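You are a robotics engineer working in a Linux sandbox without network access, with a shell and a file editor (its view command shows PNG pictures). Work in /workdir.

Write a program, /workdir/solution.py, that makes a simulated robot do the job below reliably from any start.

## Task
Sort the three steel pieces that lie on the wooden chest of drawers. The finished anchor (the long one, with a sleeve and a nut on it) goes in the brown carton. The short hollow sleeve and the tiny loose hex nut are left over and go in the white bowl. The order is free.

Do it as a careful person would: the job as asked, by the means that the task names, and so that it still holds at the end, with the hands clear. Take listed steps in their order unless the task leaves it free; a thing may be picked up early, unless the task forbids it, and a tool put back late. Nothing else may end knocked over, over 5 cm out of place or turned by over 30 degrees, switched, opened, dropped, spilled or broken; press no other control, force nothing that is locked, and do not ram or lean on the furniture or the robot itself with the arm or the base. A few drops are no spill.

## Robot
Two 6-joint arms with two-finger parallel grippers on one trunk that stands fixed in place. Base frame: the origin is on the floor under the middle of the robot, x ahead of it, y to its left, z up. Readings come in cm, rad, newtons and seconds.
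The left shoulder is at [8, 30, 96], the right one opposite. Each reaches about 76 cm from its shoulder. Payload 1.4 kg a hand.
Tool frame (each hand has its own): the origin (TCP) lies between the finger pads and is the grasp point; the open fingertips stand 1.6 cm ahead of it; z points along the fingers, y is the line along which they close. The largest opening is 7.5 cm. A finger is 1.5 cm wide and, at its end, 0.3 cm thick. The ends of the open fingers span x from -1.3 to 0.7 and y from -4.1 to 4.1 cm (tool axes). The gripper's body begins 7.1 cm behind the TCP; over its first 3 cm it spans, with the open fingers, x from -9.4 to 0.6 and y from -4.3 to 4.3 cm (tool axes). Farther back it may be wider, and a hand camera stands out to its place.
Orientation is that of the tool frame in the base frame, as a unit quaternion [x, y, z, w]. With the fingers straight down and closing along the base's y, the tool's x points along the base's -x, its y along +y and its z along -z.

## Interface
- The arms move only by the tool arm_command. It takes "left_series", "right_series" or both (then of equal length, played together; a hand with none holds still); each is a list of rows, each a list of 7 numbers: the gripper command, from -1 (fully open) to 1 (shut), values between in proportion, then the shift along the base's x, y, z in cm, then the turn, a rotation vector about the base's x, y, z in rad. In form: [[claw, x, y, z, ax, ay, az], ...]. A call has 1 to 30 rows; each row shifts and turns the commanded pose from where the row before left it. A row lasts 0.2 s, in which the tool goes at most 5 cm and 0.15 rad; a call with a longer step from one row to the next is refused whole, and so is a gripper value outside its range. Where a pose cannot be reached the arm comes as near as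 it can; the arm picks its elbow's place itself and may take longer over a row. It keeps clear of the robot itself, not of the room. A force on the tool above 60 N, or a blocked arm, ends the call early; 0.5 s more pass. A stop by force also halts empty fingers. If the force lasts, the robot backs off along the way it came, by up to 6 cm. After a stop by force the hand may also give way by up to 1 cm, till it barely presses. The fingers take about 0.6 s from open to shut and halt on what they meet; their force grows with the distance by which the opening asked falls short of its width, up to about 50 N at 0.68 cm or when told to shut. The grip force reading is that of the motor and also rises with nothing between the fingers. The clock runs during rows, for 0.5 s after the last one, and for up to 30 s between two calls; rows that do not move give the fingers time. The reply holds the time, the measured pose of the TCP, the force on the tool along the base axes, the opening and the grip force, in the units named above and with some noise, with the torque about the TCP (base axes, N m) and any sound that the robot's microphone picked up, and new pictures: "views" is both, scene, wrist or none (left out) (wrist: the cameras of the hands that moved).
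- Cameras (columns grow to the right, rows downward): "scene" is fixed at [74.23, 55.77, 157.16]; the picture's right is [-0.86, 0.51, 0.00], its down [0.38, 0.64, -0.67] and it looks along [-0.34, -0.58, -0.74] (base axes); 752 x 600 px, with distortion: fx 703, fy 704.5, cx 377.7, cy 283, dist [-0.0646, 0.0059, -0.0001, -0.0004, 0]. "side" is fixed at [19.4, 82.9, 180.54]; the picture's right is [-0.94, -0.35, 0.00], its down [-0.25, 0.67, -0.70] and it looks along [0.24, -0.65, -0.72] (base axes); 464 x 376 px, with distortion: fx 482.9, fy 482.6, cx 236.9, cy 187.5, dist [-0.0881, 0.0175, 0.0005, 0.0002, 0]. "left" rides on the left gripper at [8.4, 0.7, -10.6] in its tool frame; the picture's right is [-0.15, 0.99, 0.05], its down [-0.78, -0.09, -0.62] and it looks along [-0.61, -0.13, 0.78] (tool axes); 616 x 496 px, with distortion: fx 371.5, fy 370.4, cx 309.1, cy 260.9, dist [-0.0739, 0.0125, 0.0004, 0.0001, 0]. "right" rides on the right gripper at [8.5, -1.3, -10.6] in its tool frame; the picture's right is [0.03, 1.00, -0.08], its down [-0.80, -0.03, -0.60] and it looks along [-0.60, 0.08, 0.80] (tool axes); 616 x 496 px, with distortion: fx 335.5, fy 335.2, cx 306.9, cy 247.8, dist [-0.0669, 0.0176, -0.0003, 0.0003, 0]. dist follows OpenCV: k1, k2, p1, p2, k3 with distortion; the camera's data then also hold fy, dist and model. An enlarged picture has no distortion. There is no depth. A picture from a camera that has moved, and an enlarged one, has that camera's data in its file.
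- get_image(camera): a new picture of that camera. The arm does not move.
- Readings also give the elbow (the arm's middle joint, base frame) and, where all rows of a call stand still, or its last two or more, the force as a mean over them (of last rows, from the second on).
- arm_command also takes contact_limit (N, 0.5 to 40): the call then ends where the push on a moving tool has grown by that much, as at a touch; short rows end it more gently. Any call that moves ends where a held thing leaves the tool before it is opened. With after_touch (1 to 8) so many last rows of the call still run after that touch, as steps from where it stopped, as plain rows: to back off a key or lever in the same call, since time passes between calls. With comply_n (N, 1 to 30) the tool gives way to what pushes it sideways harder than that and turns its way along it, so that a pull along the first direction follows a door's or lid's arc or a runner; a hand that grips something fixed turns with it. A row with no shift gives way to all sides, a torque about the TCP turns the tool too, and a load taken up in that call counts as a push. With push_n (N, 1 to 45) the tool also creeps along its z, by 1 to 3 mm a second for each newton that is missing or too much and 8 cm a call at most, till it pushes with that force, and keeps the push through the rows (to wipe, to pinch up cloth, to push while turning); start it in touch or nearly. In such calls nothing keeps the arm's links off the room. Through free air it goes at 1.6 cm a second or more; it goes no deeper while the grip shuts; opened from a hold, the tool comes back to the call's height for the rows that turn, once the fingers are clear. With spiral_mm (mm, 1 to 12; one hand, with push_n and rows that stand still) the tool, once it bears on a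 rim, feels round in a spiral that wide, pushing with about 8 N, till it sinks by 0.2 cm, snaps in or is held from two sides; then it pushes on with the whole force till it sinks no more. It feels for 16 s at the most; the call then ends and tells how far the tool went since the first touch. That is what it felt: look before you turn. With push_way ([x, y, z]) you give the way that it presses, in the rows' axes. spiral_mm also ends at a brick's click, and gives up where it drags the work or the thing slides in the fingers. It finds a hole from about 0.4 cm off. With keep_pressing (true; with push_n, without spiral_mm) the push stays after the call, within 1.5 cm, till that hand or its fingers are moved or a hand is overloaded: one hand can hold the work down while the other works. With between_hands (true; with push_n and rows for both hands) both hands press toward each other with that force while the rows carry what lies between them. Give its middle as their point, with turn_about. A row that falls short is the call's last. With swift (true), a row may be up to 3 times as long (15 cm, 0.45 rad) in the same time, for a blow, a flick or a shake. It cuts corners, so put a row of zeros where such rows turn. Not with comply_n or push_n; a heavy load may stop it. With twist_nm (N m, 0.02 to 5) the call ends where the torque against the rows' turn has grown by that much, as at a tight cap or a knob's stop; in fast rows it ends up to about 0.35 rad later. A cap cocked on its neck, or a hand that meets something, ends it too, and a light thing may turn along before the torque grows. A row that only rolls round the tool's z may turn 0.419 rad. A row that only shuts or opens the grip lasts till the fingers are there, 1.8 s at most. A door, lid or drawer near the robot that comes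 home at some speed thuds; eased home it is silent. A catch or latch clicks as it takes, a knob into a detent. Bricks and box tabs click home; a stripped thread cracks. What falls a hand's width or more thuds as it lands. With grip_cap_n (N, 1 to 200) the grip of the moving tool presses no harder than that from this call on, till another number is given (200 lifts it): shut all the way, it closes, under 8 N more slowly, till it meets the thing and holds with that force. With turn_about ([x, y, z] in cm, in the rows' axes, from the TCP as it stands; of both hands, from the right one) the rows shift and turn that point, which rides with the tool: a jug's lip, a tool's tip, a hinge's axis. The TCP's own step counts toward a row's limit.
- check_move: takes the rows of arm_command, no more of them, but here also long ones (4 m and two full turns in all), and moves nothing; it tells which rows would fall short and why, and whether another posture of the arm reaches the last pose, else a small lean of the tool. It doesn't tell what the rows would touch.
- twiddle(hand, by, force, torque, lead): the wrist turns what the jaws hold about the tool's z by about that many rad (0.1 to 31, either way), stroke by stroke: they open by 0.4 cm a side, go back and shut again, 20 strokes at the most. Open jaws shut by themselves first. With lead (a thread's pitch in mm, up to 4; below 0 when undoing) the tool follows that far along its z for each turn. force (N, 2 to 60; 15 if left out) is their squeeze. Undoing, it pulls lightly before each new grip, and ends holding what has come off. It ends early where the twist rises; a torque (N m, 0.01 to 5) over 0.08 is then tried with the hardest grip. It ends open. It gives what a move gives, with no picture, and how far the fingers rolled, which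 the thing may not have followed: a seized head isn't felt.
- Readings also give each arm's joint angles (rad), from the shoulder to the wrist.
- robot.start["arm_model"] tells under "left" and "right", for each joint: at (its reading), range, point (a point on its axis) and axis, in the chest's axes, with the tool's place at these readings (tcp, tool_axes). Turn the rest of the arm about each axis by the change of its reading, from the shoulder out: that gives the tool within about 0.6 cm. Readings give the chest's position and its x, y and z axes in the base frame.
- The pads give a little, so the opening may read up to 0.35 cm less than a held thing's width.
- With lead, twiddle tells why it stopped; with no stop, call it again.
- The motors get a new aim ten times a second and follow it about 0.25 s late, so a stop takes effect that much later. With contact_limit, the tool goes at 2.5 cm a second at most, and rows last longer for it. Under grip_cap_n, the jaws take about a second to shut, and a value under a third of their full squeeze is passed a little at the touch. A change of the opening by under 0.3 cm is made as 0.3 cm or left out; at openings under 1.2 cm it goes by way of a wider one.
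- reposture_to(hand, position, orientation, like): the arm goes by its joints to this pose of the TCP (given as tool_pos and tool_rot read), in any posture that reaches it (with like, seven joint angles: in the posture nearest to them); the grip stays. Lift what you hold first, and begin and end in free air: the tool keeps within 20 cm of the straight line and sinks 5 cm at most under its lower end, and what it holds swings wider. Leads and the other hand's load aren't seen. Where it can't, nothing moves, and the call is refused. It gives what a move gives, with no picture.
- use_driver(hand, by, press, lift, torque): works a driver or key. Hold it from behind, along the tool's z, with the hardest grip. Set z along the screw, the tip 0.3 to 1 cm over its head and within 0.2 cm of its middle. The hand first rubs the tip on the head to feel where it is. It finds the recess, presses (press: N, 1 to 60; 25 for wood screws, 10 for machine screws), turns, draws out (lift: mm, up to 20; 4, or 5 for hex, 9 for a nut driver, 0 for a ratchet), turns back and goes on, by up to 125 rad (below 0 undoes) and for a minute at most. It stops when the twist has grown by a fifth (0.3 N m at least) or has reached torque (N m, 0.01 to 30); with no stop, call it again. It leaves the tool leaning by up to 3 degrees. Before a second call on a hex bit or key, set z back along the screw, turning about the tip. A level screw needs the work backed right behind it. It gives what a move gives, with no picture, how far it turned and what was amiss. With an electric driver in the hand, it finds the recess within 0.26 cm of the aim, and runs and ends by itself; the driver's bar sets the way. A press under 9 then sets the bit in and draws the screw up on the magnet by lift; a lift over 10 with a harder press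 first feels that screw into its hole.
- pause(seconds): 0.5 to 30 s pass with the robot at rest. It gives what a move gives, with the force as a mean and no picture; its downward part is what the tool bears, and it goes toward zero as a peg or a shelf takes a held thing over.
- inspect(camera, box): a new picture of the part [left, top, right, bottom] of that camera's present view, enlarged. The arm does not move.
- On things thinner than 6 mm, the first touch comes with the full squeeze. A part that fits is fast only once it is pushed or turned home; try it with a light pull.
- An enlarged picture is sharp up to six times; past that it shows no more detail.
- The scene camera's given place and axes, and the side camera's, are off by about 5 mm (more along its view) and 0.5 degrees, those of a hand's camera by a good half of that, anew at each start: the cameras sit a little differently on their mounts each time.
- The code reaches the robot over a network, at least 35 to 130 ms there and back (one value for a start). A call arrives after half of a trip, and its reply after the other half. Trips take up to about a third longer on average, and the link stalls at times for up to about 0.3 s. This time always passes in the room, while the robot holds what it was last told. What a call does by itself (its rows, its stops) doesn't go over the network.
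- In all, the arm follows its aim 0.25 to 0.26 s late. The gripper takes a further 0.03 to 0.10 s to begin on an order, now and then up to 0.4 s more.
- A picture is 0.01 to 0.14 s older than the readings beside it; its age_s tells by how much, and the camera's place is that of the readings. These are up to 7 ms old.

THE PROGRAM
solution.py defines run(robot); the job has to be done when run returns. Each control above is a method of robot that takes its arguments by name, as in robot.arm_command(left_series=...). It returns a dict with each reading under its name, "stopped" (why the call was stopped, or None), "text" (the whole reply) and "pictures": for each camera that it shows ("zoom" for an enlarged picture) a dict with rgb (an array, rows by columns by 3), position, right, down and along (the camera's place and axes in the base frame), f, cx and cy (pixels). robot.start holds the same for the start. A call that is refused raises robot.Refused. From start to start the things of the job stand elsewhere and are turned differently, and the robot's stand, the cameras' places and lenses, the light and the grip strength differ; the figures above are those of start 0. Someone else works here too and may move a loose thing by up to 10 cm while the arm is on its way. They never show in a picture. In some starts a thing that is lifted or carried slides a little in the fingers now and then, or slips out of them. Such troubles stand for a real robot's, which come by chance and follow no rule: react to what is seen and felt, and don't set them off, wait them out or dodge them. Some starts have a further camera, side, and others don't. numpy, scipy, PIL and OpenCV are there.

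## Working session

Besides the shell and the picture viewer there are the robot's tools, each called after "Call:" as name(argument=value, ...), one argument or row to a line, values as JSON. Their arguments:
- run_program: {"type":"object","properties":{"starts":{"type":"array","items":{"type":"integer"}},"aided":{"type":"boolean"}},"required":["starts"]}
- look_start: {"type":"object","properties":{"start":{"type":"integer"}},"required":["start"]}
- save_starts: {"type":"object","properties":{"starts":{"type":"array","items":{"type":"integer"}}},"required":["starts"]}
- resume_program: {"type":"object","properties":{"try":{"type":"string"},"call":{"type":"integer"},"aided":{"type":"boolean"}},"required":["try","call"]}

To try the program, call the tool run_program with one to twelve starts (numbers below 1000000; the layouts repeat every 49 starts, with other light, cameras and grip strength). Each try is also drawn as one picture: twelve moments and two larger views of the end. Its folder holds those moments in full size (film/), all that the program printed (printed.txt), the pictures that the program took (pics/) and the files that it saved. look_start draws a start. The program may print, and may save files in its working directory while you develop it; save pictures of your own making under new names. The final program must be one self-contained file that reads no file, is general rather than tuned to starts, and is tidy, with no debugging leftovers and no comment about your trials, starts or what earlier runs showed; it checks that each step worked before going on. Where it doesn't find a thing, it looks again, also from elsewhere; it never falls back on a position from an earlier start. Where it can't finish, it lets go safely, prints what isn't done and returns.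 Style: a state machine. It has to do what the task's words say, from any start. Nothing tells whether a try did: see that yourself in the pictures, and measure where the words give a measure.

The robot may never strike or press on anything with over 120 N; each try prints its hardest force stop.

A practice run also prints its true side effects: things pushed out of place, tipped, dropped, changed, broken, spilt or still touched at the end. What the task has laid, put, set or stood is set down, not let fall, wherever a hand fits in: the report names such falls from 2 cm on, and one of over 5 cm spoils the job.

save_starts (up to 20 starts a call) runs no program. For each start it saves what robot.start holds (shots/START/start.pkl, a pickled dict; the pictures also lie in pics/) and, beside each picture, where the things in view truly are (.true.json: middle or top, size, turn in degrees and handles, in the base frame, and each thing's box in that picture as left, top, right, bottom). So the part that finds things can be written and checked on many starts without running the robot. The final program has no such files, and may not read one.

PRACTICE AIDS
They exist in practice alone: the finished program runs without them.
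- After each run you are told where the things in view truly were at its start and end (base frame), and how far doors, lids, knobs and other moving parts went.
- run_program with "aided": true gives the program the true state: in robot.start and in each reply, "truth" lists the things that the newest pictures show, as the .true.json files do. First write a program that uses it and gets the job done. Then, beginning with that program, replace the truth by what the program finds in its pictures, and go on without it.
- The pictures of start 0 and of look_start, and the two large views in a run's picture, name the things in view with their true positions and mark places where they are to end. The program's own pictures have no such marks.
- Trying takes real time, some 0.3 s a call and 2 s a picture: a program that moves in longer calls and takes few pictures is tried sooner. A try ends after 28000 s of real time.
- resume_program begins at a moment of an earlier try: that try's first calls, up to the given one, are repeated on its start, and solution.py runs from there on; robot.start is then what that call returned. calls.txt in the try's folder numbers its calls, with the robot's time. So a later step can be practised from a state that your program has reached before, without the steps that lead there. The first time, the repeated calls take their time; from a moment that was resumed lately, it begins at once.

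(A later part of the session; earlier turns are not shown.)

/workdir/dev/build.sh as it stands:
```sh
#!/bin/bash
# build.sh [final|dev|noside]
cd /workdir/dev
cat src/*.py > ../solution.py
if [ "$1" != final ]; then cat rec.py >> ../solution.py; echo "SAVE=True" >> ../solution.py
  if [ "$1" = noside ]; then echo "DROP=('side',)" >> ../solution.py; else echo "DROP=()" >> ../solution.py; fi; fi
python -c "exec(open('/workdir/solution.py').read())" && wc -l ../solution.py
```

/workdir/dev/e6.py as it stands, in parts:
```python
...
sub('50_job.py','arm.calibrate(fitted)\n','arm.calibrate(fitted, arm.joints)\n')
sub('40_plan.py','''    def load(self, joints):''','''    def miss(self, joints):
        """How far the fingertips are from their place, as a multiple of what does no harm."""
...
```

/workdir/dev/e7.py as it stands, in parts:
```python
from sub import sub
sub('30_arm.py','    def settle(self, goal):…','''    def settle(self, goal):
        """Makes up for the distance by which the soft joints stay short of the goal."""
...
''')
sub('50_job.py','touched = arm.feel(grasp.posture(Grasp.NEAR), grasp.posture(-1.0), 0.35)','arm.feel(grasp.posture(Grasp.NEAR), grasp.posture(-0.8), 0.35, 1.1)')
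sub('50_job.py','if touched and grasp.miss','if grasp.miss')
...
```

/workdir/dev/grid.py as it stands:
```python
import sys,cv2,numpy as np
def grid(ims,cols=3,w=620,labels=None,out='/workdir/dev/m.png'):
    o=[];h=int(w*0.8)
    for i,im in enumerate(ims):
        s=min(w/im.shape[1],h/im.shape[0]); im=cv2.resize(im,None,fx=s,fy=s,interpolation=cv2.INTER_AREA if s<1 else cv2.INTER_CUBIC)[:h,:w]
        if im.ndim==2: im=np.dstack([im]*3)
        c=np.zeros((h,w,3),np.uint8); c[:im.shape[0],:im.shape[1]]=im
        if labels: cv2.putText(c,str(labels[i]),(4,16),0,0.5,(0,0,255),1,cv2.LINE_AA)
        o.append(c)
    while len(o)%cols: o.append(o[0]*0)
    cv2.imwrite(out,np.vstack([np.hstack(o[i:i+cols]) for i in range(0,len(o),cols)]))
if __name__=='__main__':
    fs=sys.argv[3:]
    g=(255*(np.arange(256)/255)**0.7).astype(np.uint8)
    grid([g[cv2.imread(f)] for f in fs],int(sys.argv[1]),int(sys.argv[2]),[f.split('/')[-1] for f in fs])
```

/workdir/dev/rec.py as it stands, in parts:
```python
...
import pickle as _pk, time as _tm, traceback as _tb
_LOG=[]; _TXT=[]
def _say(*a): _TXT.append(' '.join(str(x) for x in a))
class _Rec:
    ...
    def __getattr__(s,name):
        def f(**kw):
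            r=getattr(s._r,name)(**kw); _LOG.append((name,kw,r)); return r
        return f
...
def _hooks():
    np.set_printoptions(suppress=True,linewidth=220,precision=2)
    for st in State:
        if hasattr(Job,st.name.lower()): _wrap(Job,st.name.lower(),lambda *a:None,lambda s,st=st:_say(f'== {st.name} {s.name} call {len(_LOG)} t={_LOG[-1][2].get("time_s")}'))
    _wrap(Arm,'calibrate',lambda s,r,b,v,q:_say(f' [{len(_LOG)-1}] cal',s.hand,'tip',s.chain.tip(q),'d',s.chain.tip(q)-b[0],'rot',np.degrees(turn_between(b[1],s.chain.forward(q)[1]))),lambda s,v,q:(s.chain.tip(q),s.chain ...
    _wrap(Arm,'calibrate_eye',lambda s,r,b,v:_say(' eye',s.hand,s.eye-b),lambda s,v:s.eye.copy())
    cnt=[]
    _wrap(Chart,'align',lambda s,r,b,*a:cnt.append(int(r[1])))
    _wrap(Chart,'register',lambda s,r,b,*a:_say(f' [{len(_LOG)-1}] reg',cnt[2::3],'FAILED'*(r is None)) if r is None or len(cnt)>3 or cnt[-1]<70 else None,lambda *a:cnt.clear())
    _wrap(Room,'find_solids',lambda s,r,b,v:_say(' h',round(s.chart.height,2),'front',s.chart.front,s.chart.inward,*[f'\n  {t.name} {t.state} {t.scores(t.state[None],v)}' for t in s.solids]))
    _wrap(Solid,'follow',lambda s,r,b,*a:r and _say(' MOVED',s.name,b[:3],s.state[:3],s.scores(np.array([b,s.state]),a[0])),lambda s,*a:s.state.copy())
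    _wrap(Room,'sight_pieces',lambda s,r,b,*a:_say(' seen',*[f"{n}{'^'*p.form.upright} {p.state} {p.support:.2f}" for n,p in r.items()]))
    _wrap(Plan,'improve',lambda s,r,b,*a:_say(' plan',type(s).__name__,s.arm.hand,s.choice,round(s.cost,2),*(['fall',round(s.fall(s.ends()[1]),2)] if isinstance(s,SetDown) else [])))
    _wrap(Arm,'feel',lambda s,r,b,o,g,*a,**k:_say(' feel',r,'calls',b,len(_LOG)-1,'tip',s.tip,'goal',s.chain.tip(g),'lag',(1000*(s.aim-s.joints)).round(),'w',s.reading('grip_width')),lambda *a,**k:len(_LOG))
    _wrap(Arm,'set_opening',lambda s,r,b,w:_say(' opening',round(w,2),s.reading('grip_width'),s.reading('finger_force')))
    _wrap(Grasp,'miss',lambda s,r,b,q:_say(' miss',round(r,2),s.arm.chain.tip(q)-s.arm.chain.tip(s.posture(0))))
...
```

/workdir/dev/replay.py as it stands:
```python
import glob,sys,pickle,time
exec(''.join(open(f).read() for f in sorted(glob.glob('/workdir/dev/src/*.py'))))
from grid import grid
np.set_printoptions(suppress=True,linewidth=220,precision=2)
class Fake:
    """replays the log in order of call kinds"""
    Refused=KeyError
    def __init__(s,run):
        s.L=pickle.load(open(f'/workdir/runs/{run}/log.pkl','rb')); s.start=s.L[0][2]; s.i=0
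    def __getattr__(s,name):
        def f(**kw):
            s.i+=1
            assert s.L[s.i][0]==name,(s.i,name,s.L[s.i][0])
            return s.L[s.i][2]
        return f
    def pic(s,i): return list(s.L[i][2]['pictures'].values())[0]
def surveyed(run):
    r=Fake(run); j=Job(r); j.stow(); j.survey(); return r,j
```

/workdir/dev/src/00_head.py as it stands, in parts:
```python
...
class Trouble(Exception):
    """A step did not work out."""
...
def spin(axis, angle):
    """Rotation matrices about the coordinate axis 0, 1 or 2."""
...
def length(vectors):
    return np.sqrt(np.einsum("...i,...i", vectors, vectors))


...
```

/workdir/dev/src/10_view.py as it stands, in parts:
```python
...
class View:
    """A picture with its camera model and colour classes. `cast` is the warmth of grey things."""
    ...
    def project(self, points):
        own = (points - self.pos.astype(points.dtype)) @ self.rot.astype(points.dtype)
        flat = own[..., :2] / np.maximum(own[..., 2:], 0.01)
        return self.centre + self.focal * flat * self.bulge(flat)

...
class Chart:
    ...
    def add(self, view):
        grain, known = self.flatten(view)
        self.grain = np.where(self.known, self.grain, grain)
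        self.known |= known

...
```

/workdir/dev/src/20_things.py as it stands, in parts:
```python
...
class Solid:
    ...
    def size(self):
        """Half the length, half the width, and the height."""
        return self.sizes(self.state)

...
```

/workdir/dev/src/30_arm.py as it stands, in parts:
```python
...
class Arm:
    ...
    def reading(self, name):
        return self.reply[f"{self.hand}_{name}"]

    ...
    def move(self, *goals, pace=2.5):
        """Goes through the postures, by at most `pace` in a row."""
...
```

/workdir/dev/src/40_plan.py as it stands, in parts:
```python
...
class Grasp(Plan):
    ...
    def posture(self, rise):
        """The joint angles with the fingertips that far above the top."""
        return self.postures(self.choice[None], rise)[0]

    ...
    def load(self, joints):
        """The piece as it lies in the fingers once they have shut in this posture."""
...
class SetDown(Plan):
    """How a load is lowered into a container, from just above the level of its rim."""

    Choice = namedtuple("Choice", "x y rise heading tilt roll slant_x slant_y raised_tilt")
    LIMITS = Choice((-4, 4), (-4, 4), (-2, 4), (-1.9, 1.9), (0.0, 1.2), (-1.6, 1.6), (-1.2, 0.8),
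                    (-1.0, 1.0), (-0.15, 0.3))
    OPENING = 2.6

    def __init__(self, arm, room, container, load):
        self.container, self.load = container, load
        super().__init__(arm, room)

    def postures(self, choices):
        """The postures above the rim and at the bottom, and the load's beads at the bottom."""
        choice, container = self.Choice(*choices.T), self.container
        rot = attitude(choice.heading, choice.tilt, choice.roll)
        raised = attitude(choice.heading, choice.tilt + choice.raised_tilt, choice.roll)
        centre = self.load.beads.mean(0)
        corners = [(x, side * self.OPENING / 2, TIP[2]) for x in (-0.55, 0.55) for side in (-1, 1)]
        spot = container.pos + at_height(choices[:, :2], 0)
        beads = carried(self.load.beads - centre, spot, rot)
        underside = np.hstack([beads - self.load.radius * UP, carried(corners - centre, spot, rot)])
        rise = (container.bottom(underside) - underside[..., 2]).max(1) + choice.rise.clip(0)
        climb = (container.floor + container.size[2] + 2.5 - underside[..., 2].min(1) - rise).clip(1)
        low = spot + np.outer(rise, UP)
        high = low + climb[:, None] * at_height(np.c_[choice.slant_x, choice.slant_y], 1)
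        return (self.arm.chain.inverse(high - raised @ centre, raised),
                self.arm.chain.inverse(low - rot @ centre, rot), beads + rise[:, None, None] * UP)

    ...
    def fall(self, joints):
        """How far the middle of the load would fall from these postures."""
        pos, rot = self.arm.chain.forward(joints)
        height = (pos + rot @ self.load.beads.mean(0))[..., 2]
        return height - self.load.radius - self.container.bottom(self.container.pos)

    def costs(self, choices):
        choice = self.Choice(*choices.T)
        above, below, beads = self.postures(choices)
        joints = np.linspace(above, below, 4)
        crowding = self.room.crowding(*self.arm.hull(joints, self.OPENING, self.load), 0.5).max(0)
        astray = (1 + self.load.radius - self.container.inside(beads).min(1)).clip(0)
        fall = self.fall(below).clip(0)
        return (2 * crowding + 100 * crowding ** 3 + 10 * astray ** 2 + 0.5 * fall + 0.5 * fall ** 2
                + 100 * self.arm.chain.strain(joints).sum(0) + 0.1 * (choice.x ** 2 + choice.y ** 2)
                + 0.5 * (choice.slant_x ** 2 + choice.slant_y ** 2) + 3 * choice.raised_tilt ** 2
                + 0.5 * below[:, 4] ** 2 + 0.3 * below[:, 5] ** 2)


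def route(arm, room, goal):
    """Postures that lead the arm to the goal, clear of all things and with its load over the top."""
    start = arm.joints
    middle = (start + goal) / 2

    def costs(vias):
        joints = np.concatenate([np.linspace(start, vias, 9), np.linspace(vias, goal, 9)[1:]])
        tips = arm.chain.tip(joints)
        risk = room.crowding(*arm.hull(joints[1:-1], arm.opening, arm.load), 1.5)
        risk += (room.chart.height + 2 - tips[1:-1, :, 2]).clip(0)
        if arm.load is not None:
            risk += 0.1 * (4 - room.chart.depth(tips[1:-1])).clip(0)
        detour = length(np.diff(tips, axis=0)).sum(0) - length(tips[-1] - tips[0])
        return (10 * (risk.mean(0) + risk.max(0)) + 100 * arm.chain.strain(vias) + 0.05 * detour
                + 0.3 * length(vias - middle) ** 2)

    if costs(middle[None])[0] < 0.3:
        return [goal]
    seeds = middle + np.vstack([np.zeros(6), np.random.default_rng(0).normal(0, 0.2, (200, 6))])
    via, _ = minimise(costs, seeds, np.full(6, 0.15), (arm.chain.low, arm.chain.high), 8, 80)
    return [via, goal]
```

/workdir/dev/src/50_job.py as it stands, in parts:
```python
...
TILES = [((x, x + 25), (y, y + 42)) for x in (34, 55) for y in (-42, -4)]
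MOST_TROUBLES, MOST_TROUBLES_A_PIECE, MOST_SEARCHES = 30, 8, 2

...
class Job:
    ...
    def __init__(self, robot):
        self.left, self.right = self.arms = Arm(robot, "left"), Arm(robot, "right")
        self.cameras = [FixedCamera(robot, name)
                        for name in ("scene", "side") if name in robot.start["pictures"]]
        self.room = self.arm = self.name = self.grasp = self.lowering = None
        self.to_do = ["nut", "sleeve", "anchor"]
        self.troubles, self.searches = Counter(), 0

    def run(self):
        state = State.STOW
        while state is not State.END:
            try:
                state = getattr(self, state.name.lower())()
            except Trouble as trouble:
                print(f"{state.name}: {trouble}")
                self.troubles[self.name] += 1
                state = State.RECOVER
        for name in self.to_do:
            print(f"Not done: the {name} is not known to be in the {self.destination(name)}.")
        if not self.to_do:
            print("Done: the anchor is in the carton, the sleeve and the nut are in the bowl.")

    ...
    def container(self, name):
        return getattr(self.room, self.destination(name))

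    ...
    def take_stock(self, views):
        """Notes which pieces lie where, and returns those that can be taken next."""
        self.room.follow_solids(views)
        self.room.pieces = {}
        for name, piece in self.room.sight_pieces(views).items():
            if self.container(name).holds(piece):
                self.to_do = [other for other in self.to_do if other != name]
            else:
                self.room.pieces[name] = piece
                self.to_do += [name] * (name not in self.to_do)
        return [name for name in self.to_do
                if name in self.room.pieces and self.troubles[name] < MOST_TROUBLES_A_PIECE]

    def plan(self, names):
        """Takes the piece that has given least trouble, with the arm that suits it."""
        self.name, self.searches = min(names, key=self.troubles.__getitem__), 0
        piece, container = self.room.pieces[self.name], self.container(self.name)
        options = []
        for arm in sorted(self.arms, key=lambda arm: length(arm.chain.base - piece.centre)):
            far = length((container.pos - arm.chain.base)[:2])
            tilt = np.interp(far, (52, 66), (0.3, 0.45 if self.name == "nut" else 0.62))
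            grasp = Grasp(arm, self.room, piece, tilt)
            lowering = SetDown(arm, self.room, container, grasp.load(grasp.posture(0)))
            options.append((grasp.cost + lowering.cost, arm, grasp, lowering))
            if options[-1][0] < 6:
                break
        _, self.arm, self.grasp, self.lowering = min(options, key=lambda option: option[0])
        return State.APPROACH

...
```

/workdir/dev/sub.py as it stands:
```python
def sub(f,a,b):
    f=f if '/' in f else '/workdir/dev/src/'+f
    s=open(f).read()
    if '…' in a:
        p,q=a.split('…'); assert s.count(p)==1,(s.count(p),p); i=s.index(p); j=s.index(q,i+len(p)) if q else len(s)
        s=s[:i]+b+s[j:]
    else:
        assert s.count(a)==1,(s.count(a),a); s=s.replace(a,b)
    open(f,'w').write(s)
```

```bash
cd /workdir && grep -n "MOVED" runs/008_*/trace.txt; grep -c FAILED runs/008_*/trace.txt; grep -B8 -A14 MOVED runs/008_start1/trace.txt | cut -c1-200; grep -h "miss" runs/008_*/trace.txt | awk '{printf "%s ",$2}'; echo; for s in 1 11 51 53 54 55 57 58 59 61 63 64; do echo $s $(grep -B1 "== SET_DOWN" runs/008_start$s/trace.txt | grep -o "[0-9.]* fall .*"); done
```

```text
runs/008_start1/trace.txt:33: MOVED bowl [ 53.2  -13.    -0.05] [ 47.12 -14.19   0.09] [0.4  1.49]
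runs/008_start1/trace.txt:70: MOVED bowl [ 47.12 -14.19   0.09] [ 47.53 -13.87   0.09] [1.42 2.11]
runs/008_start51/trace.txt:63: MOVED bowl [65.21 -0.23  0.03] [64.78 -1.23  0.31] [1.13 2.39]
runs/008_start51/trace.txt:145: MOVED carton [67.85 19.5   0.85] [67.54 19.09  0.91] [1.68 2.2 ]
runs/008_start58/trace.txt:64: MOVED bowl [51.98 -5.81  0.28] [52.35 -5.59  0.33] [2.35 3.27]
runs/008_start61/trace.txt:146: MOVED carton [63.12  9.58  0.14] [62.87 10.34  0.09] [1.43 1.91]
runs/008_start1/trace.txt:2
runs/008_start11/trace.txt:2
runs/008_start51/trace.txt:3
runs/008_start53/trace.txt:0
runs/008_start54/trace.txt:1
runs/008_start55/trace.txt:0
runs/008_start57/trace.txt:0
runs/008_start58/trace.txt:0
runs/008_start59/trace.txt:0
runs/008_start61/trace.txt:1
runs/008_start63/trace.txt:0
runs/008_start64/trace.txt:1
 seen sleeve [ 44.19 -27.05   3.06   1.06] 1.80 anchor [44.98 13.7   3.16  1.04] 2.51 nut^ [ 39.06 -20.93   2.47   1.07] 2.72
 plan Grasp right [ 0.25  0.3  -0.    0.    4.    0.6  -0.  ] 0.0
 plan SetDown right [ 0.    0.   -0.52  0.26  0.55 -0.08  0.    0.   -0.  ] 0.0 fall -0.0
== APPROACH nut call 21 t=None
 [22] reg [204, 204] 
 [22] cal left tip [ 31.65  25.37 109.8 ] d [ 0.01  0.   -0.02] rot [-0.02 -0.01 -0.02]
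 [23] reg [249, 250] 
 [23] cal right tip [ 36.49 -21.68  98.29] d [ 0.19  0.02 -0.07] rot [-0.14  0.06 -0.09]
 MOVED bowl [ 53.2  -13.    -0.05] [ 47.12 -14.19   0.09] [0.4  1.49]
 seen sleeve [ 44.21 -27.04   3.07   1.06] 0.92 nut^ [ 39.05 -20.93   0.22   1.07] 1.88 anchor [44.95 13.73  3.16  1.04] 2.36
 plan Grasp right [ 0.69  0.75 -0.02  0.01  4.59  0.61  0.01] 2.72
 [27] reg [209, 208] 
 [27] cal left tip [ 31.64  25.37 109.79] d [-0.01  0.   -0.01] rot [ 0.01 -0.03 -0.  ]
 [28] reg [135, 135] 
 [28] cal right tip [ 36.77 -22.9   97.83] d [-0.04 -0.11 -0.12] rot [ 0.42  0.22 -0.03]
 seen sleeve [ 44.2  -27.06   3.1    1.06] 0.82 nut^ [ 39.05 -20.95   0.88   1.06] 0.94 anchor [44.98 13.7   3.15  1.04] 2.34
 plan Grasp right [ 0.69  0.75 -0.02  0.01  4.59  0.61  0.01] 2.69
== DESCEND nut call 31 t=None
 [32] reg [80, 80] 
 [32] cal right tip [ 38.93 -21.34  93.76] d [ 0.05 -0.21 -0.  ] rot [-0.15  0.15 -0.46]
 seen sleeve [ 44.2  -27.11   3.09   1.06] 0.74 nut^ [ 39.06 -20.92   0.67   1.05] 0.90
 feel False calls 33 40 tip [ 38.87 -21.12  91.68] goal [ 38.87 -21.08  90.66] lag [  3.  24.  15. -20.   1.  -3.] w 4.6
 [41] reg [28, 28, 0, 0, 0, 0, 28, 27] FAILED
--
 opening 2.6 2.64 0.0
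== WITHDRAW nut call 70 t=89.3
 opening 7.5 7.49 0.0
== CHOOSE nut call 72 t=93.0
 [72] reg [202, 201] 
 [72] cal left tip [ 31.64  25.38 109.82] d [0.   0.   0.01] rot [-0.02  0.03  0.01]
 [73] reg [435, 436] 
 [73] cal right tip [ 31.73 -23.11 110.9 ] d [-0.23  0.    0.24] rot [ 0.16 -0.27  0.03]
 MOVED bowl [ 47.12 -14.19   0.09] [ 47.53 -13.87   0.09] [1.42 2.11]
 seen sleeve [ 44.19 -27.05   3.07   1.06] 0.95 anchor [44.99 13.71  3.16  1.04] 2.48
 plan Grasp right [-0.08  0.34 -0.01 -0.02  3.99  0.7   0.16] 0.07
 plan SetDown right [-0.   -0.01 -0.61  0.32  0.34 -0.03 -0.    0.01  0.  ] 0.0 fall 0.0
== APPROACH sleeve call 76 t=None
 [77] reg [209, 205] 
 [77] cal left tip [ 31.64  25.34 109.78] d [ 0.   -0.04 -0.04] rot [ 0.03 -0.07  0.02]
 [78] reg [218, 218] 
 [78] cal right tip [ 41.08 -25.69  98.19] d [ 0.19  0.12 -0.17] rot [0.12 0.23 0.04]
 seen sleeve [ 44.2  -27.05   3.08   1.06] 0.95 anchor [44.97 13.69  3.15  1.05] 1.94
 plan Grasp right [-0.08  0.34 -0.01 -0.02  3.99  0.7   0.16] 0.07
== DESCEND sleeve call 81 t=None
 [82] reg [164, 162] 
 [82] cal right tip [ 44.   -26.97  93.74] d [0.12 0.02 0.02] rot [-0.09 -0.08 -0.11]
 seen sleeve [ 44.2  -27.03   3.07   1.06] 0.95
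0.88 0.35 0.32 0.5 0.42 0.44 0.19 0.04 0.24 0.17 0.2 0.31 0.83 0.59 0.26 0.33 0.14 0.45 0.67 0.27 0.13 0.19 0.23 0.17 0.23 0.21 0.12 1.05 1.06 0.89 0.67 0.35 0.22 0.18 0.36 0.31 0.36 
1 0.0 fall 0.0 0.01 fall 0.01 5.43 fall 2.3
11 1.0 fall 0.77 1.62 fall 1.17 2.95 fall 1.43
51 2.02 fall 1.32 2.4 fall 1.41 4.74 fall 2.31
53 0.1 fall 0.0 0.24 fall 0.19 4.0 fall 1.99
54 0.03 fall 0.05 0.2 fall 0.3 4.73 fall 2.26
55 0.0 fall 0.0 0.05 fall 0.1 3.23 fall 1.67
57 0.0 fall 0.0 0.01 fall 0.0 1.56 fall 0.98
58 0.0 fall -0.0 0.01 fall 0.02 1.59 fall 0.56
59 0.01 fall 0.0 0.01 fall 0.0 2.04 fall 1.16
61 0.0 fall 0.0 0.01 fall 0.02 0.98 fall 0.3
63 0.0 fall 0.0 0.01 fall 0.02 3.39 fall 1.74
64 2.13 fall 1.43 2.79 fall 1.72 1.42 fall 0.98
```

View /workdir/runs/008_start1/film.png

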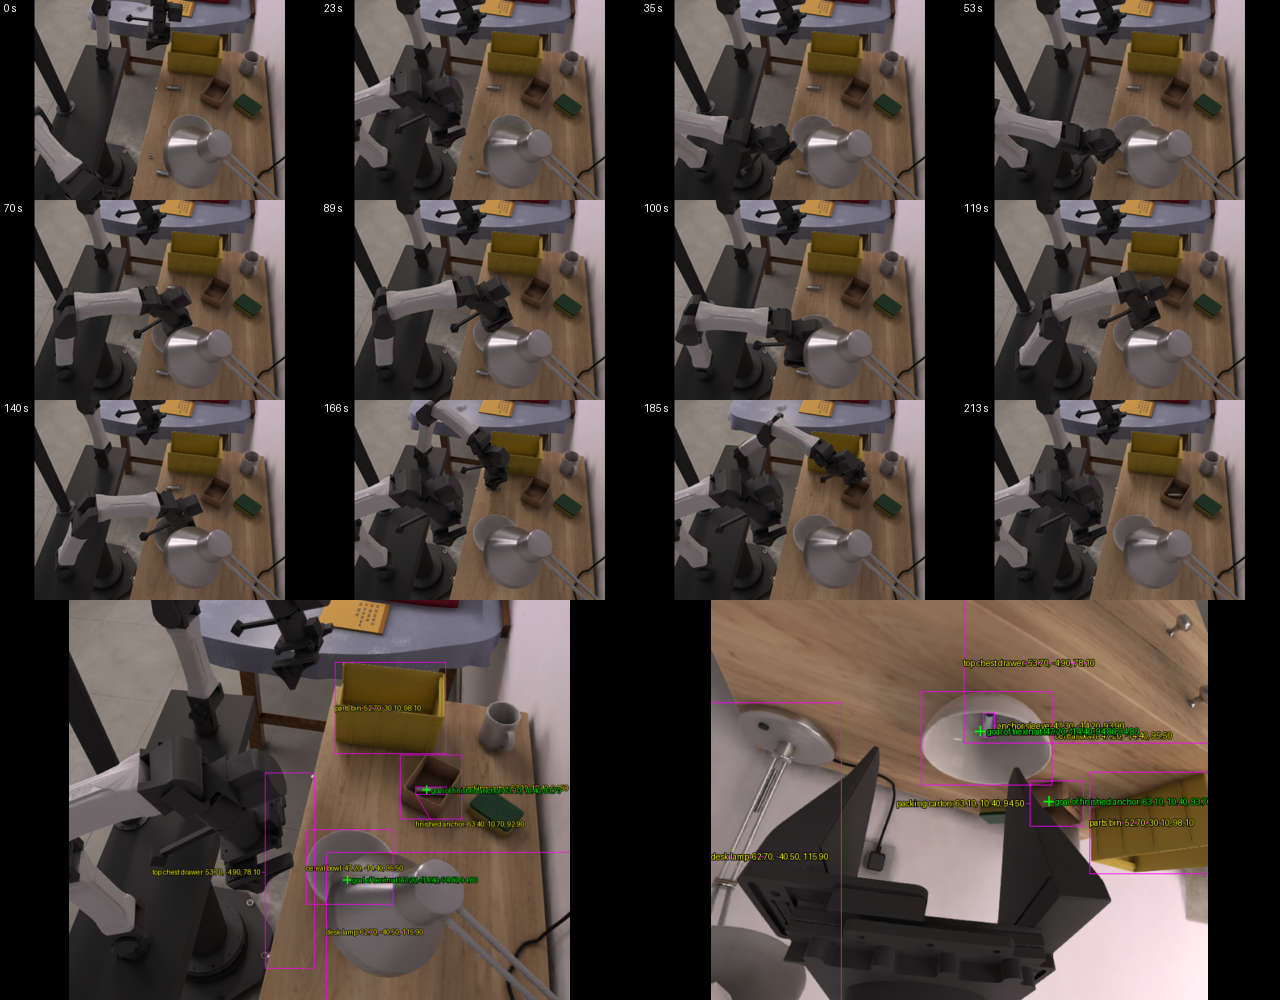

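```bash
cd /workdir/dev && cat > t3.py <<'E'
from replay import *
ims=[];lab=[]
g=(255*(np.arange(256)/255)**0.8).astype(np.uint8)
for d in sorted(glob.glob(f'/workdir/runs/{sys.argv[1]}_*')):
    L=pickle.load(open(d+'/log.pkl','rb'))
    for n,kw,r in L[-2:]:
        if n!='inspect': continue
        p=r['pictures']['zoom']; v=View(p); T=r['truth']; T=T['things'] if isinstance(T,dict) else T
        b=[t for t in T if t['name']=='cereal bowl']
        if not b: continue
        c=v.project(np.array(b[0]['centre'],float)); 
        ims.append(g[cv2.getRectSubPix(np.ascontiguousarray(p['rgb'][...,::-1]),(200,160),tuple(map(float,c)))]); lab.append(d.split('start')[-1]+kw['camera'])
grid(ims,6,300,lab)
E
python t3.py 008
```

```text
(no output)
```

View /workdir/dev/m.png

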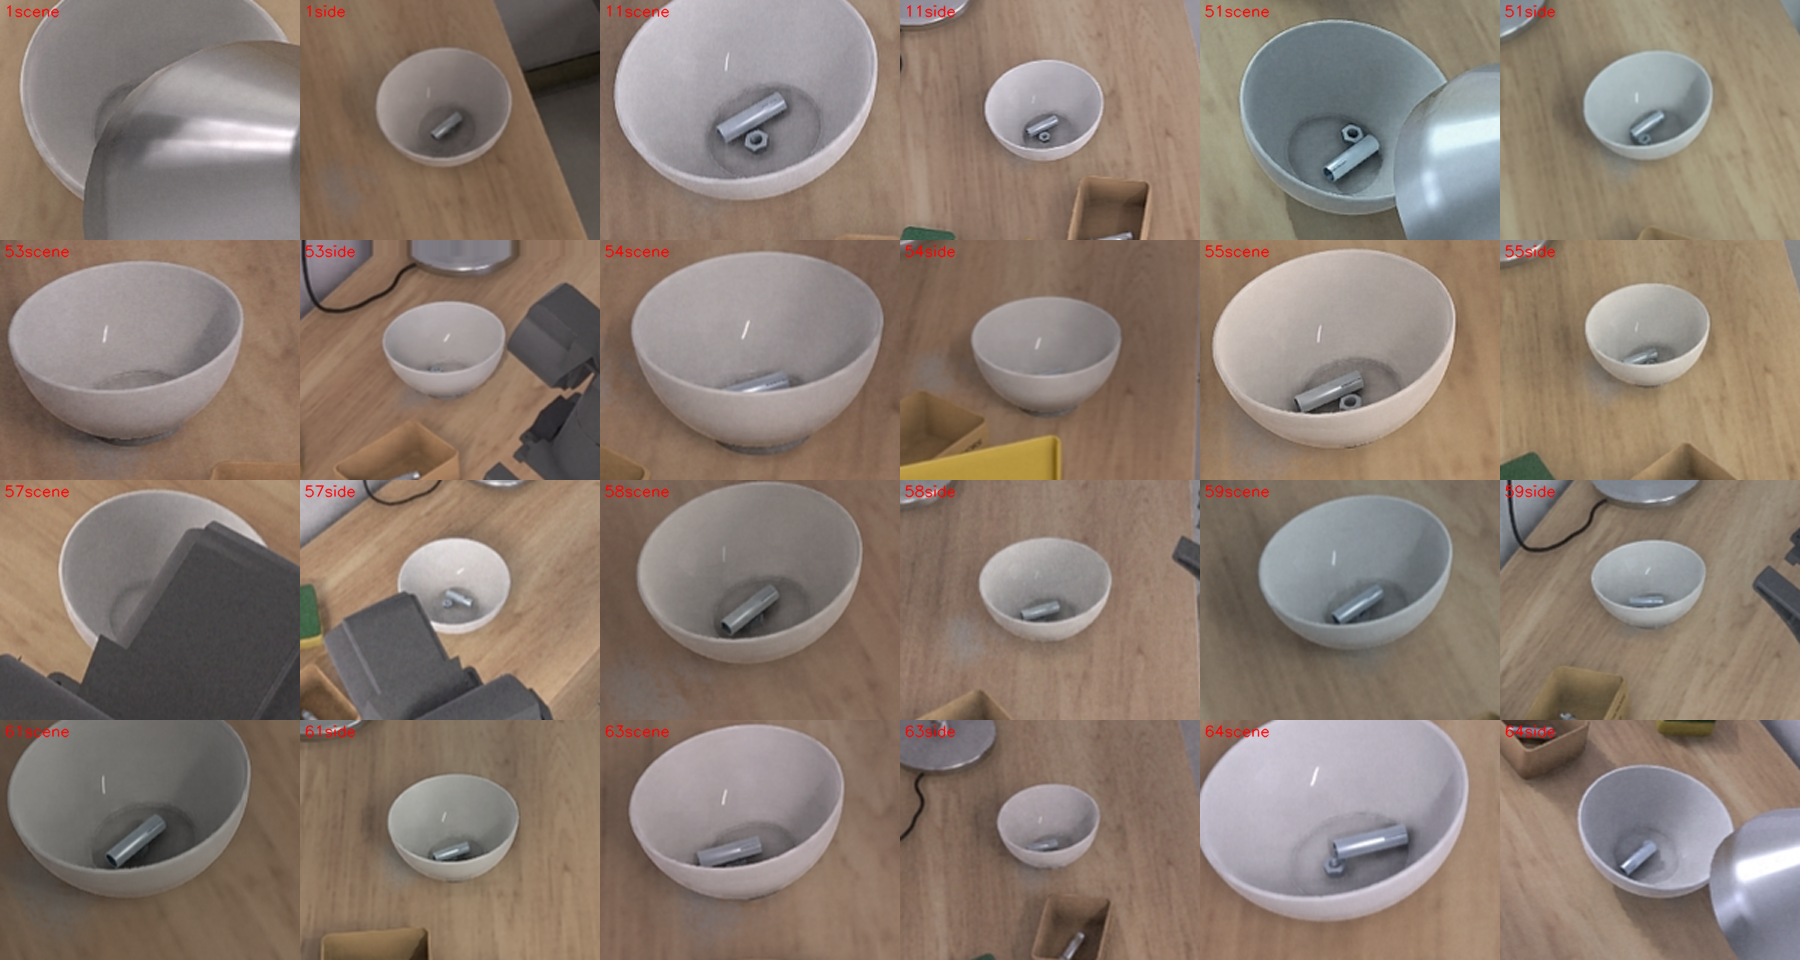

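```bash
cd /workdir && cat > solution.py <<'E'
import numpy as np
def run(robot):
    def show(tag,r,full=False):
        print(tag,r.get('right_tool_pos'),r.get('stopped'),[l for l in r['text'].split('\n') if not l.startswith(('left_','right_','chest','time','truth'))][:3] if full else '')
    def go(tag,d,n,full=False,**k): r=robot.arm_command(right_series=[[-1,*d,0,0,0]]*n,**k); show(tag,r,full); return r
    show('start',robot.start)
    go('back',(-1.5,0,0),8); go('up',(0,0,2),6); r0=go('up',(0,0,0),2)
    go('far',(0,0,2.5),16,True); go('zero',(0,0,0),3,True); go('ret',(0,0,-2.5),8,True)
    r=robot.reposture_to(hand='right',position=r0['right_tool_pos'],orientation=r0['right_tool_rot']); show('repost',r,True)
    go('zero',(0,0,0),3)
    for i in range(3):
        go('lim',(0,0.5,0),12,True,contact_limit=0.5); go('zero',(0,0,0),3); go('wig',(0,0,2),2); go('wig',(0,0,-2),2)
    print(robot.check_move(right_series=[[-1,0,0,0,0,0,0]])['text'][:300])
E
```

```text
(no output)
```

Call:
run_program(
  starts=[57],
  aided=true,
)

```text
start 57: the program ran to its end; ended at 25 s after 21 calls; force stops 0; side effects: none; picture: runs/009_start57/film.png
truly, at the start (base frame, cm): finished anchor middle [48.5, 16.2, 81.9], turned -84.0 degrees; packing carton middle [61.5, 21.7, 83.8], turned 0.0 degrees; anchor sleeve middle [54.1, -19.2, 81.8], turned -84.0 degrees; cereal bowl middle [63.3, -3.5, 84.7], turned -102.0 degrees; hex nut middle [50.0, -9.7, 81.6], turned 93.0 degrees; parts bin middle [57.9, 35.2, 87.3], turned -84.0 degrees; desk lamp middle [72.6, -27.7, 102.8], turned -104.0 degrees; desk lamp switch middle [78.1, -33.6, 83.4], slid to -0.0 (shut 0.0, open 0.2); top chest drawer middle [59.3, 2.2, 69.1], slid to 0.0 (shut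 0.0, open 35.1); mug middle [79.2, 32.6, 86.0], turned -115.0 degrees; sponge middle [76.5, 14.4, 82.8]
truly, at the end (base frame, cm): finished anchor middle [48.5, 16.2, 81.9], turned -84.0 degrees; packing carton middle [61.5, 21.7, 83.8], turned 0.0 degrees; anchor sleeve middle [54.1, -19.2, 81.8], turned -84.0 degrees; cereal bowl middle [63.3, -3.5, 84.7], turned -102.0 degrees; hex nut middle [50.0, -9.7, 81.6], turned 93.0 degrees; parts bin middle [57.9, 35.2, 87.3], turned -84.0 degrees; top chest drawer middle [59.3, 2.2, 69.1], slid to 0.0 (shut 0.0, open 35.1); mug middle [79.2, 32.6, 86.0], turned -115.0 degrees; sponge middle [76.5, 14.4, 82.8]
truly, parts that move: desk lamp switch slides from 0 (shut) to 2 (open) mm: -0 at the start, -0 to -0 on the way, -0 at the end; top chest drawer slides from 0 (shut) to 351 (open) mm: 0 at the start, 0 to 0 on the way, 0 at the end
start [39.78, -30.15, 88.45] None 
back [27.86, -30.13, 88.46] None 
up [27.72, -30.12, 100.01] None 
up [27.73, -30.12, 100.01] None 
far [27.54, -30.13, 103.32] None ['right hand out of reach, approached as far as the arm can: row 2 (row 2: joint 4 at its end (1 is at the shoulder); short by 1.9 cm and 0.0 rad)', "right joints allow a turn about the tool's z of: [1.222, -1.222]"]
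zero [27.54, -30.13, 103.32] None ["right joints allow a turn about the tool's z of: [1.222, -1.222]"]
ret [27.91, -30.13, 83.87] None ["right joints allow a turn about the tool's z of: [2.094, -2.094]"]
repost [27.66, -30.1, 99.7] None []
zero [27.66, -30.11, 99.7] None 
lim [27.67, -30.05, 99.68] stopped in row 2 (right hand): the force on the tool changed by as much as was asked; the commanded pose now lies on the row's line, as far along as the tool got ["right joints allow a turn about the tool's z of: [2.094, -2.094]", "stopped in row 2 (right hand): the force on the tool changed by as much as was asked; the commanded pose now lies on the row's line, as far along as the tool got"]
zero [27.67, -30.05, 99.68] None 
wig [27.6, -30.06, 103.07] None 
wig [27.54, -30.08, 99.01] None 
lim [27.48, -29.96, 99.01] stopped in row 2 (right hand): the force on the tool changed by as much as was asked; the commanded pose now lies on the row's line, as far along as the tool got ["right joints allow a turn about the tool's z of: [2.094, -2.094]", "stopped in row 2 (right hand): the force on the tool changed by as much as was asked; the commanded pose now lies on the row's line, as far along as the tool got"]
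zero [27.51, -29.97, 99.09] None 
wig [27.35, -30.04, 102.93] None 
wig [27.81, -29.95, 99.33] None 
lim [27.8, -29.9, 99.31] stopped in row 2 (right hand): the force on the tool changed by as much as was asked; the commanded pose now lies on the row's line, as far along as the tool got ["right joints allow a turn about the tool's z of: [2.094, -2.094]", "stopped in row 2 (right hand): the force on the tool changed by as much as was asked; the commanded pose now lies on the row's line, as far along as the tool got"]
zero [27.73, -29.86, 99.33] None 
wig [27.48, -29.92, 103.08] None 
wig [27.8, -29.88, 99.27] None 
every row is in reach
```

```bash
cd /workdir/dev && cat > e.py <<'E'
from sub import sub
sub('30_arm.py','''        if self.reply["stopped"] or "out of reach" in self.reply["text"]:…    def move(''','''        reason = self.reply["stopped"]
        if reason or "out of reach" in self.reply["text"]:
            self.stay()
            raise Trouble(f"the {self.hand} arm ended its move early: {reason or 'out of reach'}")

    def stay(self):
        """Makes the present pose the commanded one, from which further steps count."""
        self.aim = self.joints
        self.reply = self.robot.reposture_to(
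            hand=self.hand, position=self.reading("tool_pos"), orientation=self.reading("tool_rot"),
            like=self.reading("joint angles"))

''')
sub('40_plan.py','''    def __init__(self, arm, room, container, load):
        self.container, self.load = container, load''','''    def __init__(self, arm, room, container, load, aside):
        self.container, self.load, self.aside = container, load, aside''')
sub('40_plan.py','''    """How a load is lowered into a container, from just above the level of its rim."""''','''    """How a load is lowered into a container, at best `aside` to the left of its middle."""''')
sub('40_plan.py','''        fall = self.fall(below).clip(0)
''','''        fall = self.fall(below).clip(0)
        off_place = length(choices[:, :2] - self.aside * spin(2, choice.heading)[:, :2, 1])
''')
sub('40_plan.py','0.1 * (choice.x ** 2 + choice.y ** 2)','0.15 * off_place ** 2')
sub('40_plan.py','''        climb = (container.floor + container.size[2] + 2.5 - underside[..., 2].min(1) - rise).clip(1)
''','''        over_rim = container.floor + container.size[2] + 2.5
        climb = (over_rim - underside[..., 2].min(1) - rise).clip(1)
''')
sub('40_plan.py','''"""Postures that lead the arm to the goal, clear of all things and with its load over the top."""''','''"""Postures that lead to the goal, clear of all things and with the load over the top."""''')
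sub('50_job.py','''MOST_TROUBLES, MOST''','''ASIDE = {"nut": 1.3, "sleeve": -1.2, "anchor": 0.0}  # the nut and the sleeve lie side by side
MOST_TROUBLES, MOST''')
sub('50_job.py','''            lowering = SetDown(arm, self.room, container, grasp.load(grasp.posture(0)))
''','''            load = grasp.load(grasp.posture(0))
            lowering = SetDown(arm, self.room, container, load, ASIDE[self.name])
''')
sub('50_job.py','''        self.left, self.right = self.arms''','''        self.robot = robot
        self.left, self.right = self.arms''')
sub('50_job.py','except Trouble as trouble','except (Trouble, self.robot.Refused) as trouble')
sub('50_job.py','''            else:
                self.room.pieces[name] = piece''','''            elif name in self.to_do or piece.support > 1:
                self.room.pieces[name] = piece''')
sub('/workdir/dev/rec.py','''            r=getattr(s._r,name)(**kw); _LOG''','''            if name=='arm_command' and SLIP and _ST[0]=='CARRY' and _ST[1] not in _SL:
                (k,rows),=kw.items(); _SL.add(_ST[1]); n=int(_RNG.integers(1,max(2,int(0.7*len(rows)))))
                rows=[list(x) for x in rows[:n+1]]+[[1,0,0,0,0,0,0]]*3
                for x in rows[n-1:n+1]: x[0]=0.45
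                kw={k:rows}; r=dict(s._r.arm_command(**kw)); r['stopped']='injected slip'; _LOG.append((name,kw,r)); return r
            r=getattr(s._r,name)(**kw); _LOG''')
sub('/workdir/dev/rec.py','_LOG=[]; _TXT=[]','_LOG=[]; _TXT=[]; _ST=[0,0]; _SL=set(); _RNG=np.random.default_rng()')
sub('/workdir/dev/rec.py',"lambda s,st=st:_say(","lambda s,st=st:_ST.__setitem__(slice(2),(st.name,s.name)) or _say(")
sub('/workdir/dev/rec.py',"len(cnt)>3 or cnt[-1]<70","len(cnt)>6 or max(cnt[2::3])<70")
sub('/workdir/dev/build.sh','echo "SAVE=True"','echo "SAVE=True; SLIP=${2:-0}"')
E
python e.py && ./build.sh dev 1; rm -f ../runs/007*/log.pkl
```

```text
1459 ../solution.py
```

Call:
run_program(
  starts=[65,66,67,68,69,70],
  aided=true,
)

```text
start 65: the program ran to its end; ended at 317 s after 253 calls; force stops 0; side effects: none; picture: runs/010_start65/film.png
truly, at the start (base frame, cm): finished anchor middle [44.6, 11.1, 89.9], turned -90.0 degrees; packing carton middle [56.2, -0.8, 91.9], turned -161.0 degrees; anchor sleeve middle [46.7, -28.3, 89.8], turned -90.0 degrees; cereal bowl middle [57.6, -16.0, 92.9], turned -84.0 degrees; hex nut middle [41.0, -23.1, 89.5], turned -121.0 degrees; parts bin middle [56.4, 29.9, 96.0], turned -96.0 degrees; top chest drawer middle [54.9, -5.5, 75.7], slid to 0.0 (shut 0.0, open 38.7); desk lamp middle [65.9, -39.7, 112.8], turned -110.0 degrees; desk lamp switch middle [71.3, -46.8, 91.4], slid to -0.0 (shut 0.0, open 0.2); sponge middle [72.0, 13.2, 90.9]
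truly, at the end (base frame, cm): finished anchor middle [56.5, -2.2, 90.3], turned -91.0 degrees; packing carton middle [56.4, -1.0, 91.9], turned -160.0 degrees; anchor sleeve middle [58.1, -17.4, 90.7], turned 109.0 degrees; cereal bowl middle [57.6, -16.1, 92.9], turned -84.0 degrees; parts bin middle [56.4, 29.9, 96.0], turned -96.0 degrees; desk lamp middle [65.9, -39.7, 112.8], turned -110.0 degrees
truly, parts that move: top chest drawer slides from 0 (shut) to 387 (open) mm: 0 at the start, 0 to 0 on the way, 0 at the end; desk lamp switch slides from 0 (shut) to 2 (open) mm: -0 at the start, -0 to -0 on the way, -0 at the end; second chest drawer slides from 0 (shut) to 387 (open) mm: 0 at the start, 0 to 0 on the way, 0 at the end
CARRY: the right arm ended its move early: injected slip
CARRY: the right arm ended its move early: injected slip
CARRY: the left arm ended its move early: injected slip
Done: the anchor is in the carton, the sleeve and the nut are in the bowl.
cpu 78

start 66: the program ran to its end; ended at 323 s after 268 calls; force stops 0; side effects: none; picture: runs/010_start66/film.png
truly, at the start (base frame, cm): finished anchor middle [45.8, 15.0, 89.2], turned -96.0 degrees; packing carton middle [59.2, 10.8, 91.3], turned -174.0 degrees; anchor sleeve middle [44.0, -24.1, 89.1], turned -96.0 degrees; cereal bowl middle [55.3, -8.4, 92.1], turned -23.0 degrees; hex nut middle [43.4, -14.0, 88.8], turned -24.0 degrees; parts bin middle [55.4, 32.4, 95.0], turned -81.0 degrees; top chest drawer middle [54.3, -2.4, 75.2], slid to 0.0 (shut 0.0, open 38.4); desk lamp middle [61.9, -37.3, 112.0], turned -116.0 degrees; desk lamp switch middle [66.4, -44.9, 90.8], slid to -0.0 (shut 0.0, open 0.2)
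truly, at the end (base frame, cm): finished anchor middle [59.5, 11.0, 89.6], turned -66.0 degrees; packing carton middle [59.2, 10.8, 91.3], turned -174.0 degrees; anchor sleeve middle [56.0, -9.6, 90.0], turned -68.0 degrees; cereal bowl middle [55.4, -8.4, 92.1], turned -24.0 degrees; hex nut middle [54.8, -7.0, 89.7], turned -95.0 degrees; parts bin middle [55.4, 32.4, 95.0], turned -81.0 degrees; desk lamp middle [61.9, -37.3, 112.0], turned -116.0 degrees
truly, parts that move: top chest drawer slides from 0 (shut) to 384 (open) mm: 0 at the start, 0 to 0 on the way, 0 at the end; desk lamp switch slides from 0 (shut) to 2 (open) mm: -0 at the start, -0 to -0 on the way, -0 at the end; second chest drawer slides from 0 (shut) to 384 (open) mm: 0 at the start, 0 to 0 on the way, 0 at the end
CARRY: the right arm ended its move early: injected slip
CARRY: the right arm ended its move early: injected slip
CARRY: the left arm ended its move early: injected slip
Done: the anchor is in the carton, the sleeve and the nut are in the bowl.
cpu 77

start 67: the program ran to its end; ended at 326 s after 260 calls; force stops 0; side effects: none; picture: runs/010_start67/film.png
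truly, at the start (base frame, cm): finished anchor middle [48.9, 20.4, 94.0], turned -89.0 degrees; packing carton middle [68.9, 16.1, 96.2], turned 141.0 degrees; anchor sleeve middle [51.7, -20.5, 93.9], turned -89.0 degrees; cereal bowl middle [60.3, -4.8, 96.8], turned -64.0 degrees; hex nut middle [47.3, -14.5, 93.6], turned -98.0 degrees; parts bin middle [57.7, 39.2, 100.4], turned -108.0 degrees; top chest drawer middle [59.9, 3.3, 79.3], slid to 0.0 (shut 0.0, open 40.2)
truly, at the end (base frame, cm): finished anchor middle [70.2, 17.0, 94.4], turned -128.0 degrees; packing carton middle [68.9, 16.1, 96.2], turned 141.0 degrees; anchor sleeve middle [60.7, -6.3, 94.7], turned -64.0 degrees; cereal bowl middle [60.4, -4.6, 96.8], turned -65.0 degrees; hex nut middle [59.9, -3.3, 94.4], turned -101.0 degrees; parts bin middle [57.7, 39.2, 100.4], turned -108.0 degrees
truly, parts that move: top chest drawer slides from 0 (shut) to 402 (open) mm: 0 at the start, 0 to 0 on the way, 0 at the end; desk lamp switch slides from 0 (shut) to 2 (open) mm: -0 at the start, -0 to -0 on the way, -0 at the end; second chest drawer slides from 0 (shut) to 402 (open) mm: 0 at the start, 0 to 0 on the way, 0 at the end
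CARRY: the right arm ended its move early: injected slip
CARRY: the right arm ended its move early: injected slip
CARRY: the left arm ended its move early: injected slip
Done: the anchor is in the carton, the sleeve and the nut are in the bowl.
cpu 75

start 68: the program ran to its end; ended at 595 s after 443 calls; force stops 0; side effects: none; picture: runs/010_start68/film.png
truly, at the start (base frame, cm): finished anchor middle [51.8, 1.7, 79.5], turned -97.0 degrees; packing carton middle [66.8, -3.3, 81.3], turned -26.0 degrees; anchor sleeve middle [49.5, -33.2, 79.4], turned -97.0 degrees; cereal bowl middle [58.2, -17.6, 81.9], turned -164.0 degrees; hex nut middle [44.9, -27.8, 79.1], turned -146.0 degrees; parts bin middle [60.7, 18.0, 84.8], turned -95.0 degrees; top chest drawer middle [59.1, -14.0, 66.9], slid to 0.0 (shut 0.0, open 34.3); desk lamp middle [65.2, -45.3, 99.8], turned -117.0 degrees; desk lamp switch middle [69.2, -52.2, 80.9], slid to -0.0 (shut 0.0, open 0.2); desk lamp cord middle [82.1, -32.9, 82.4]
truly, at the end (base frame, cm): finished anchor middle [66.9, -2.6, 79.8], turned 93.0 degrees; packing carton middle [66.1, -3.0, 81.3], turned -27.0 degrees; anchor sleeve middle [58.6, -18.5, 80.1], turned -77.0 degrees; cereal bowl middle [58.4, -17.1, 81.9], turned -164.0 degrees; hex nut middle [44.8, -28.1, 79.4], turned 15.0 degrees; parts bin middle [60.7, 18.0, 84.8], turned -95.0 degrees
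truly, parts that move: top chest drawer slides from 0 (shut) to 343 (open) mm: 0 at the start, 0 to 0 on the way, 0 at the end; desk lamp switch slides from 0 (shut) to 2 (open) mm: -0 at the start, -0 to -0 on the way, -0 at the end; second chest drawer slides from 0 (shut) to 343 (open) mm: 0 at the start, 0 to 0 on the way, 0 at the end
CARRY: the right arm ended its move early: injected slip
CARRY: the right arm ended its move early: injected slip
CARRY: the left arm ended its move early: injected slip
GRIP: the fingers missed the nut
GRIP: the fingers missed the nut
GRIP: the fingers missed the nut
APPROACH: the hand did not come to rest over the nut
APPROACH: the hand did not come to rest over the nut
APPROACH: the hand did not come to rest over the nut
APPROACH: the hand did not come to rest over the nut
Not done: the nut is not known to be in the bowl.
cpu 167

start 69: the program ran to its end; ended at 493 s after 395 calls; force stops 0; side effects: rice bowl was pushed out of place; picture: runs/010_start69/film.png
truly, at the start (base frame, cm): finished anchor middle [50.9, 14.8, 82.8], turned -83.0 degrees; packing carton middle [66.8, 17.3, 84.7], turned -98.0 degrees; anchor sleeve middle [57.0, -21.3, 82.7], turned -83.0 degrees; cereal bowl middle [60.9, -7.1, 85.5], turned 82.0 degrees; hex nut middle [48.8, -11.8, 82.5], turned 18.0 degrees; parts bin middle [57.8, 31.9, 87.9], turned -71.0 degrees; desk lamp middle [76.0, -29.8, 104.1], turned -103.0 degrees; top chest drawer middle [62.1, 0.6, 69.7], slid to 0.0 (shut 0.0, open 35.9); desk lamp switch middle [81.7, -35.8, 84.3], slid to -0.0 (shut 0.0, open 0.2)
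truly, at the end (base frame, cm): finished anchor middle [65.8, 15.0, 83.2], turned -33.0 degrees; packing carton middle [64.8, 15.5, 84.7], turned -106.0 degrees; anchor sleeve middle [74.1, 26.7, 83.5], turned 137.0 degrees; cereal bowl middle [75.0, 25.7, 85.5], turned 161.0 degrees; hex nut middle [75.7, 25.9, 83.3], turned -90.0 degrees; parts bin middle [57.3, 32.9, 87.9], turned -66.0 degrees
truly, parts that move: top chest drawer slides from 0 (shut) to 359 (open) mm: 0 at the start, 0 to 0 on the way, 0 at the end; desk lamp switch slides from 0 (shut) to 2 (open) mm: -0 at the start, -0 to -0 on the way, -0 at the end; second chest drawer slides from 0 (shut) to 359 (open) mm: 0 at the start, 0 to 0 on the way, 0 at the end
CARRY: the right arm ended its move early: injected slip
CARRY: the right arm ended its move early: injected slip
CARRY: the left arm ended its move early: injected slip
CARRY: the hand did not come to rest over the bowl
CARRY: the hand did not come to rest over the bowl
Done: the anchor is in the carton, the sleeve and the nut are in the bowl.
cpu 126

start 70: the program ran to its end; ended at 319 s after 250 calls; force stops 0; side effects: none; picture: runs/010_start70/film.png
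truly, at the start (base frame, cm): finished anchor middle [44.5, 7.9, 81.4], turned -95.0 degrees; packing carton middle [57.5, 7.6, 83.4], turned -35.0 degrees; anchor sleeve middle [43.3, -28.0, 81.3], turned -95.0 degrees; cereal bowl middle [54.4, -11.5, 83.8], turned 149.0 degrees; hex nut middle [39.8, -22.1, 81.1], turned 78.0 degrees; parts bin middle [57.4, 24.7, 87.1], turned -95.0 degrees; desk lamp middle [59.9, -39.9, 102.3], turned -115.0 degrees; top chest drawer middle [52.5, -8.0, 68.6], slid to 0.0 (shut 0.0, open 35.2); mug middle [76.0, 19.3, 85.2], turned -49.0 degrees; desk lamp switch middle [64.2, -46.8, 82.9], slid to -0.0 (shut 0.0, open 0.2); sponge middle [76.6, 7.6, 82.3]
truly, at the end (base frame, cm): finished anchor middle [54.3, 2.3, 81.8], turned -118.0 degrees; packing carton middle [54.7, 3.2, 83.4], turned -37.0 degrees; anchor sleeve middle [54.8, -11.7, 82.0], turned -69.0 degrees; cereal bowl middle [54.6, -11.0, 83.8], turned 149.0 degrees; hex nut middle [54.1, -10.0, 81.8], turned 82.0 degrees; parts bin middle [57.4, 24.7, 87.1], turned -95.0 degrees; desk lamp middle [59.9, -39.9, 102.3], turned -115.0 degrees
truly, parts that move: top chest drawer slides from 0 (shut) to 352 (open) mm: 0 at the start, 0 to 0 on the way, 0 at the end; desk lamp switch slides from 0 (shut) to 2 (open) mm: -0 at the start, -0 to -0 on the way, -0 at the end; second chest drawer slides from 0 (shut) to 352 (open) mm: 0 at the start, 0 to 0 on the way, 0 at the end
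CARRY: the right arm ended its move early: injected slip
CARRY: the right arm ended its move early: injected slip
CARRY: the left arm ended its move early: injected slip
Done: the anchor is in the carton, the sleeve and the nut are in the bowl.
cpu 79
```

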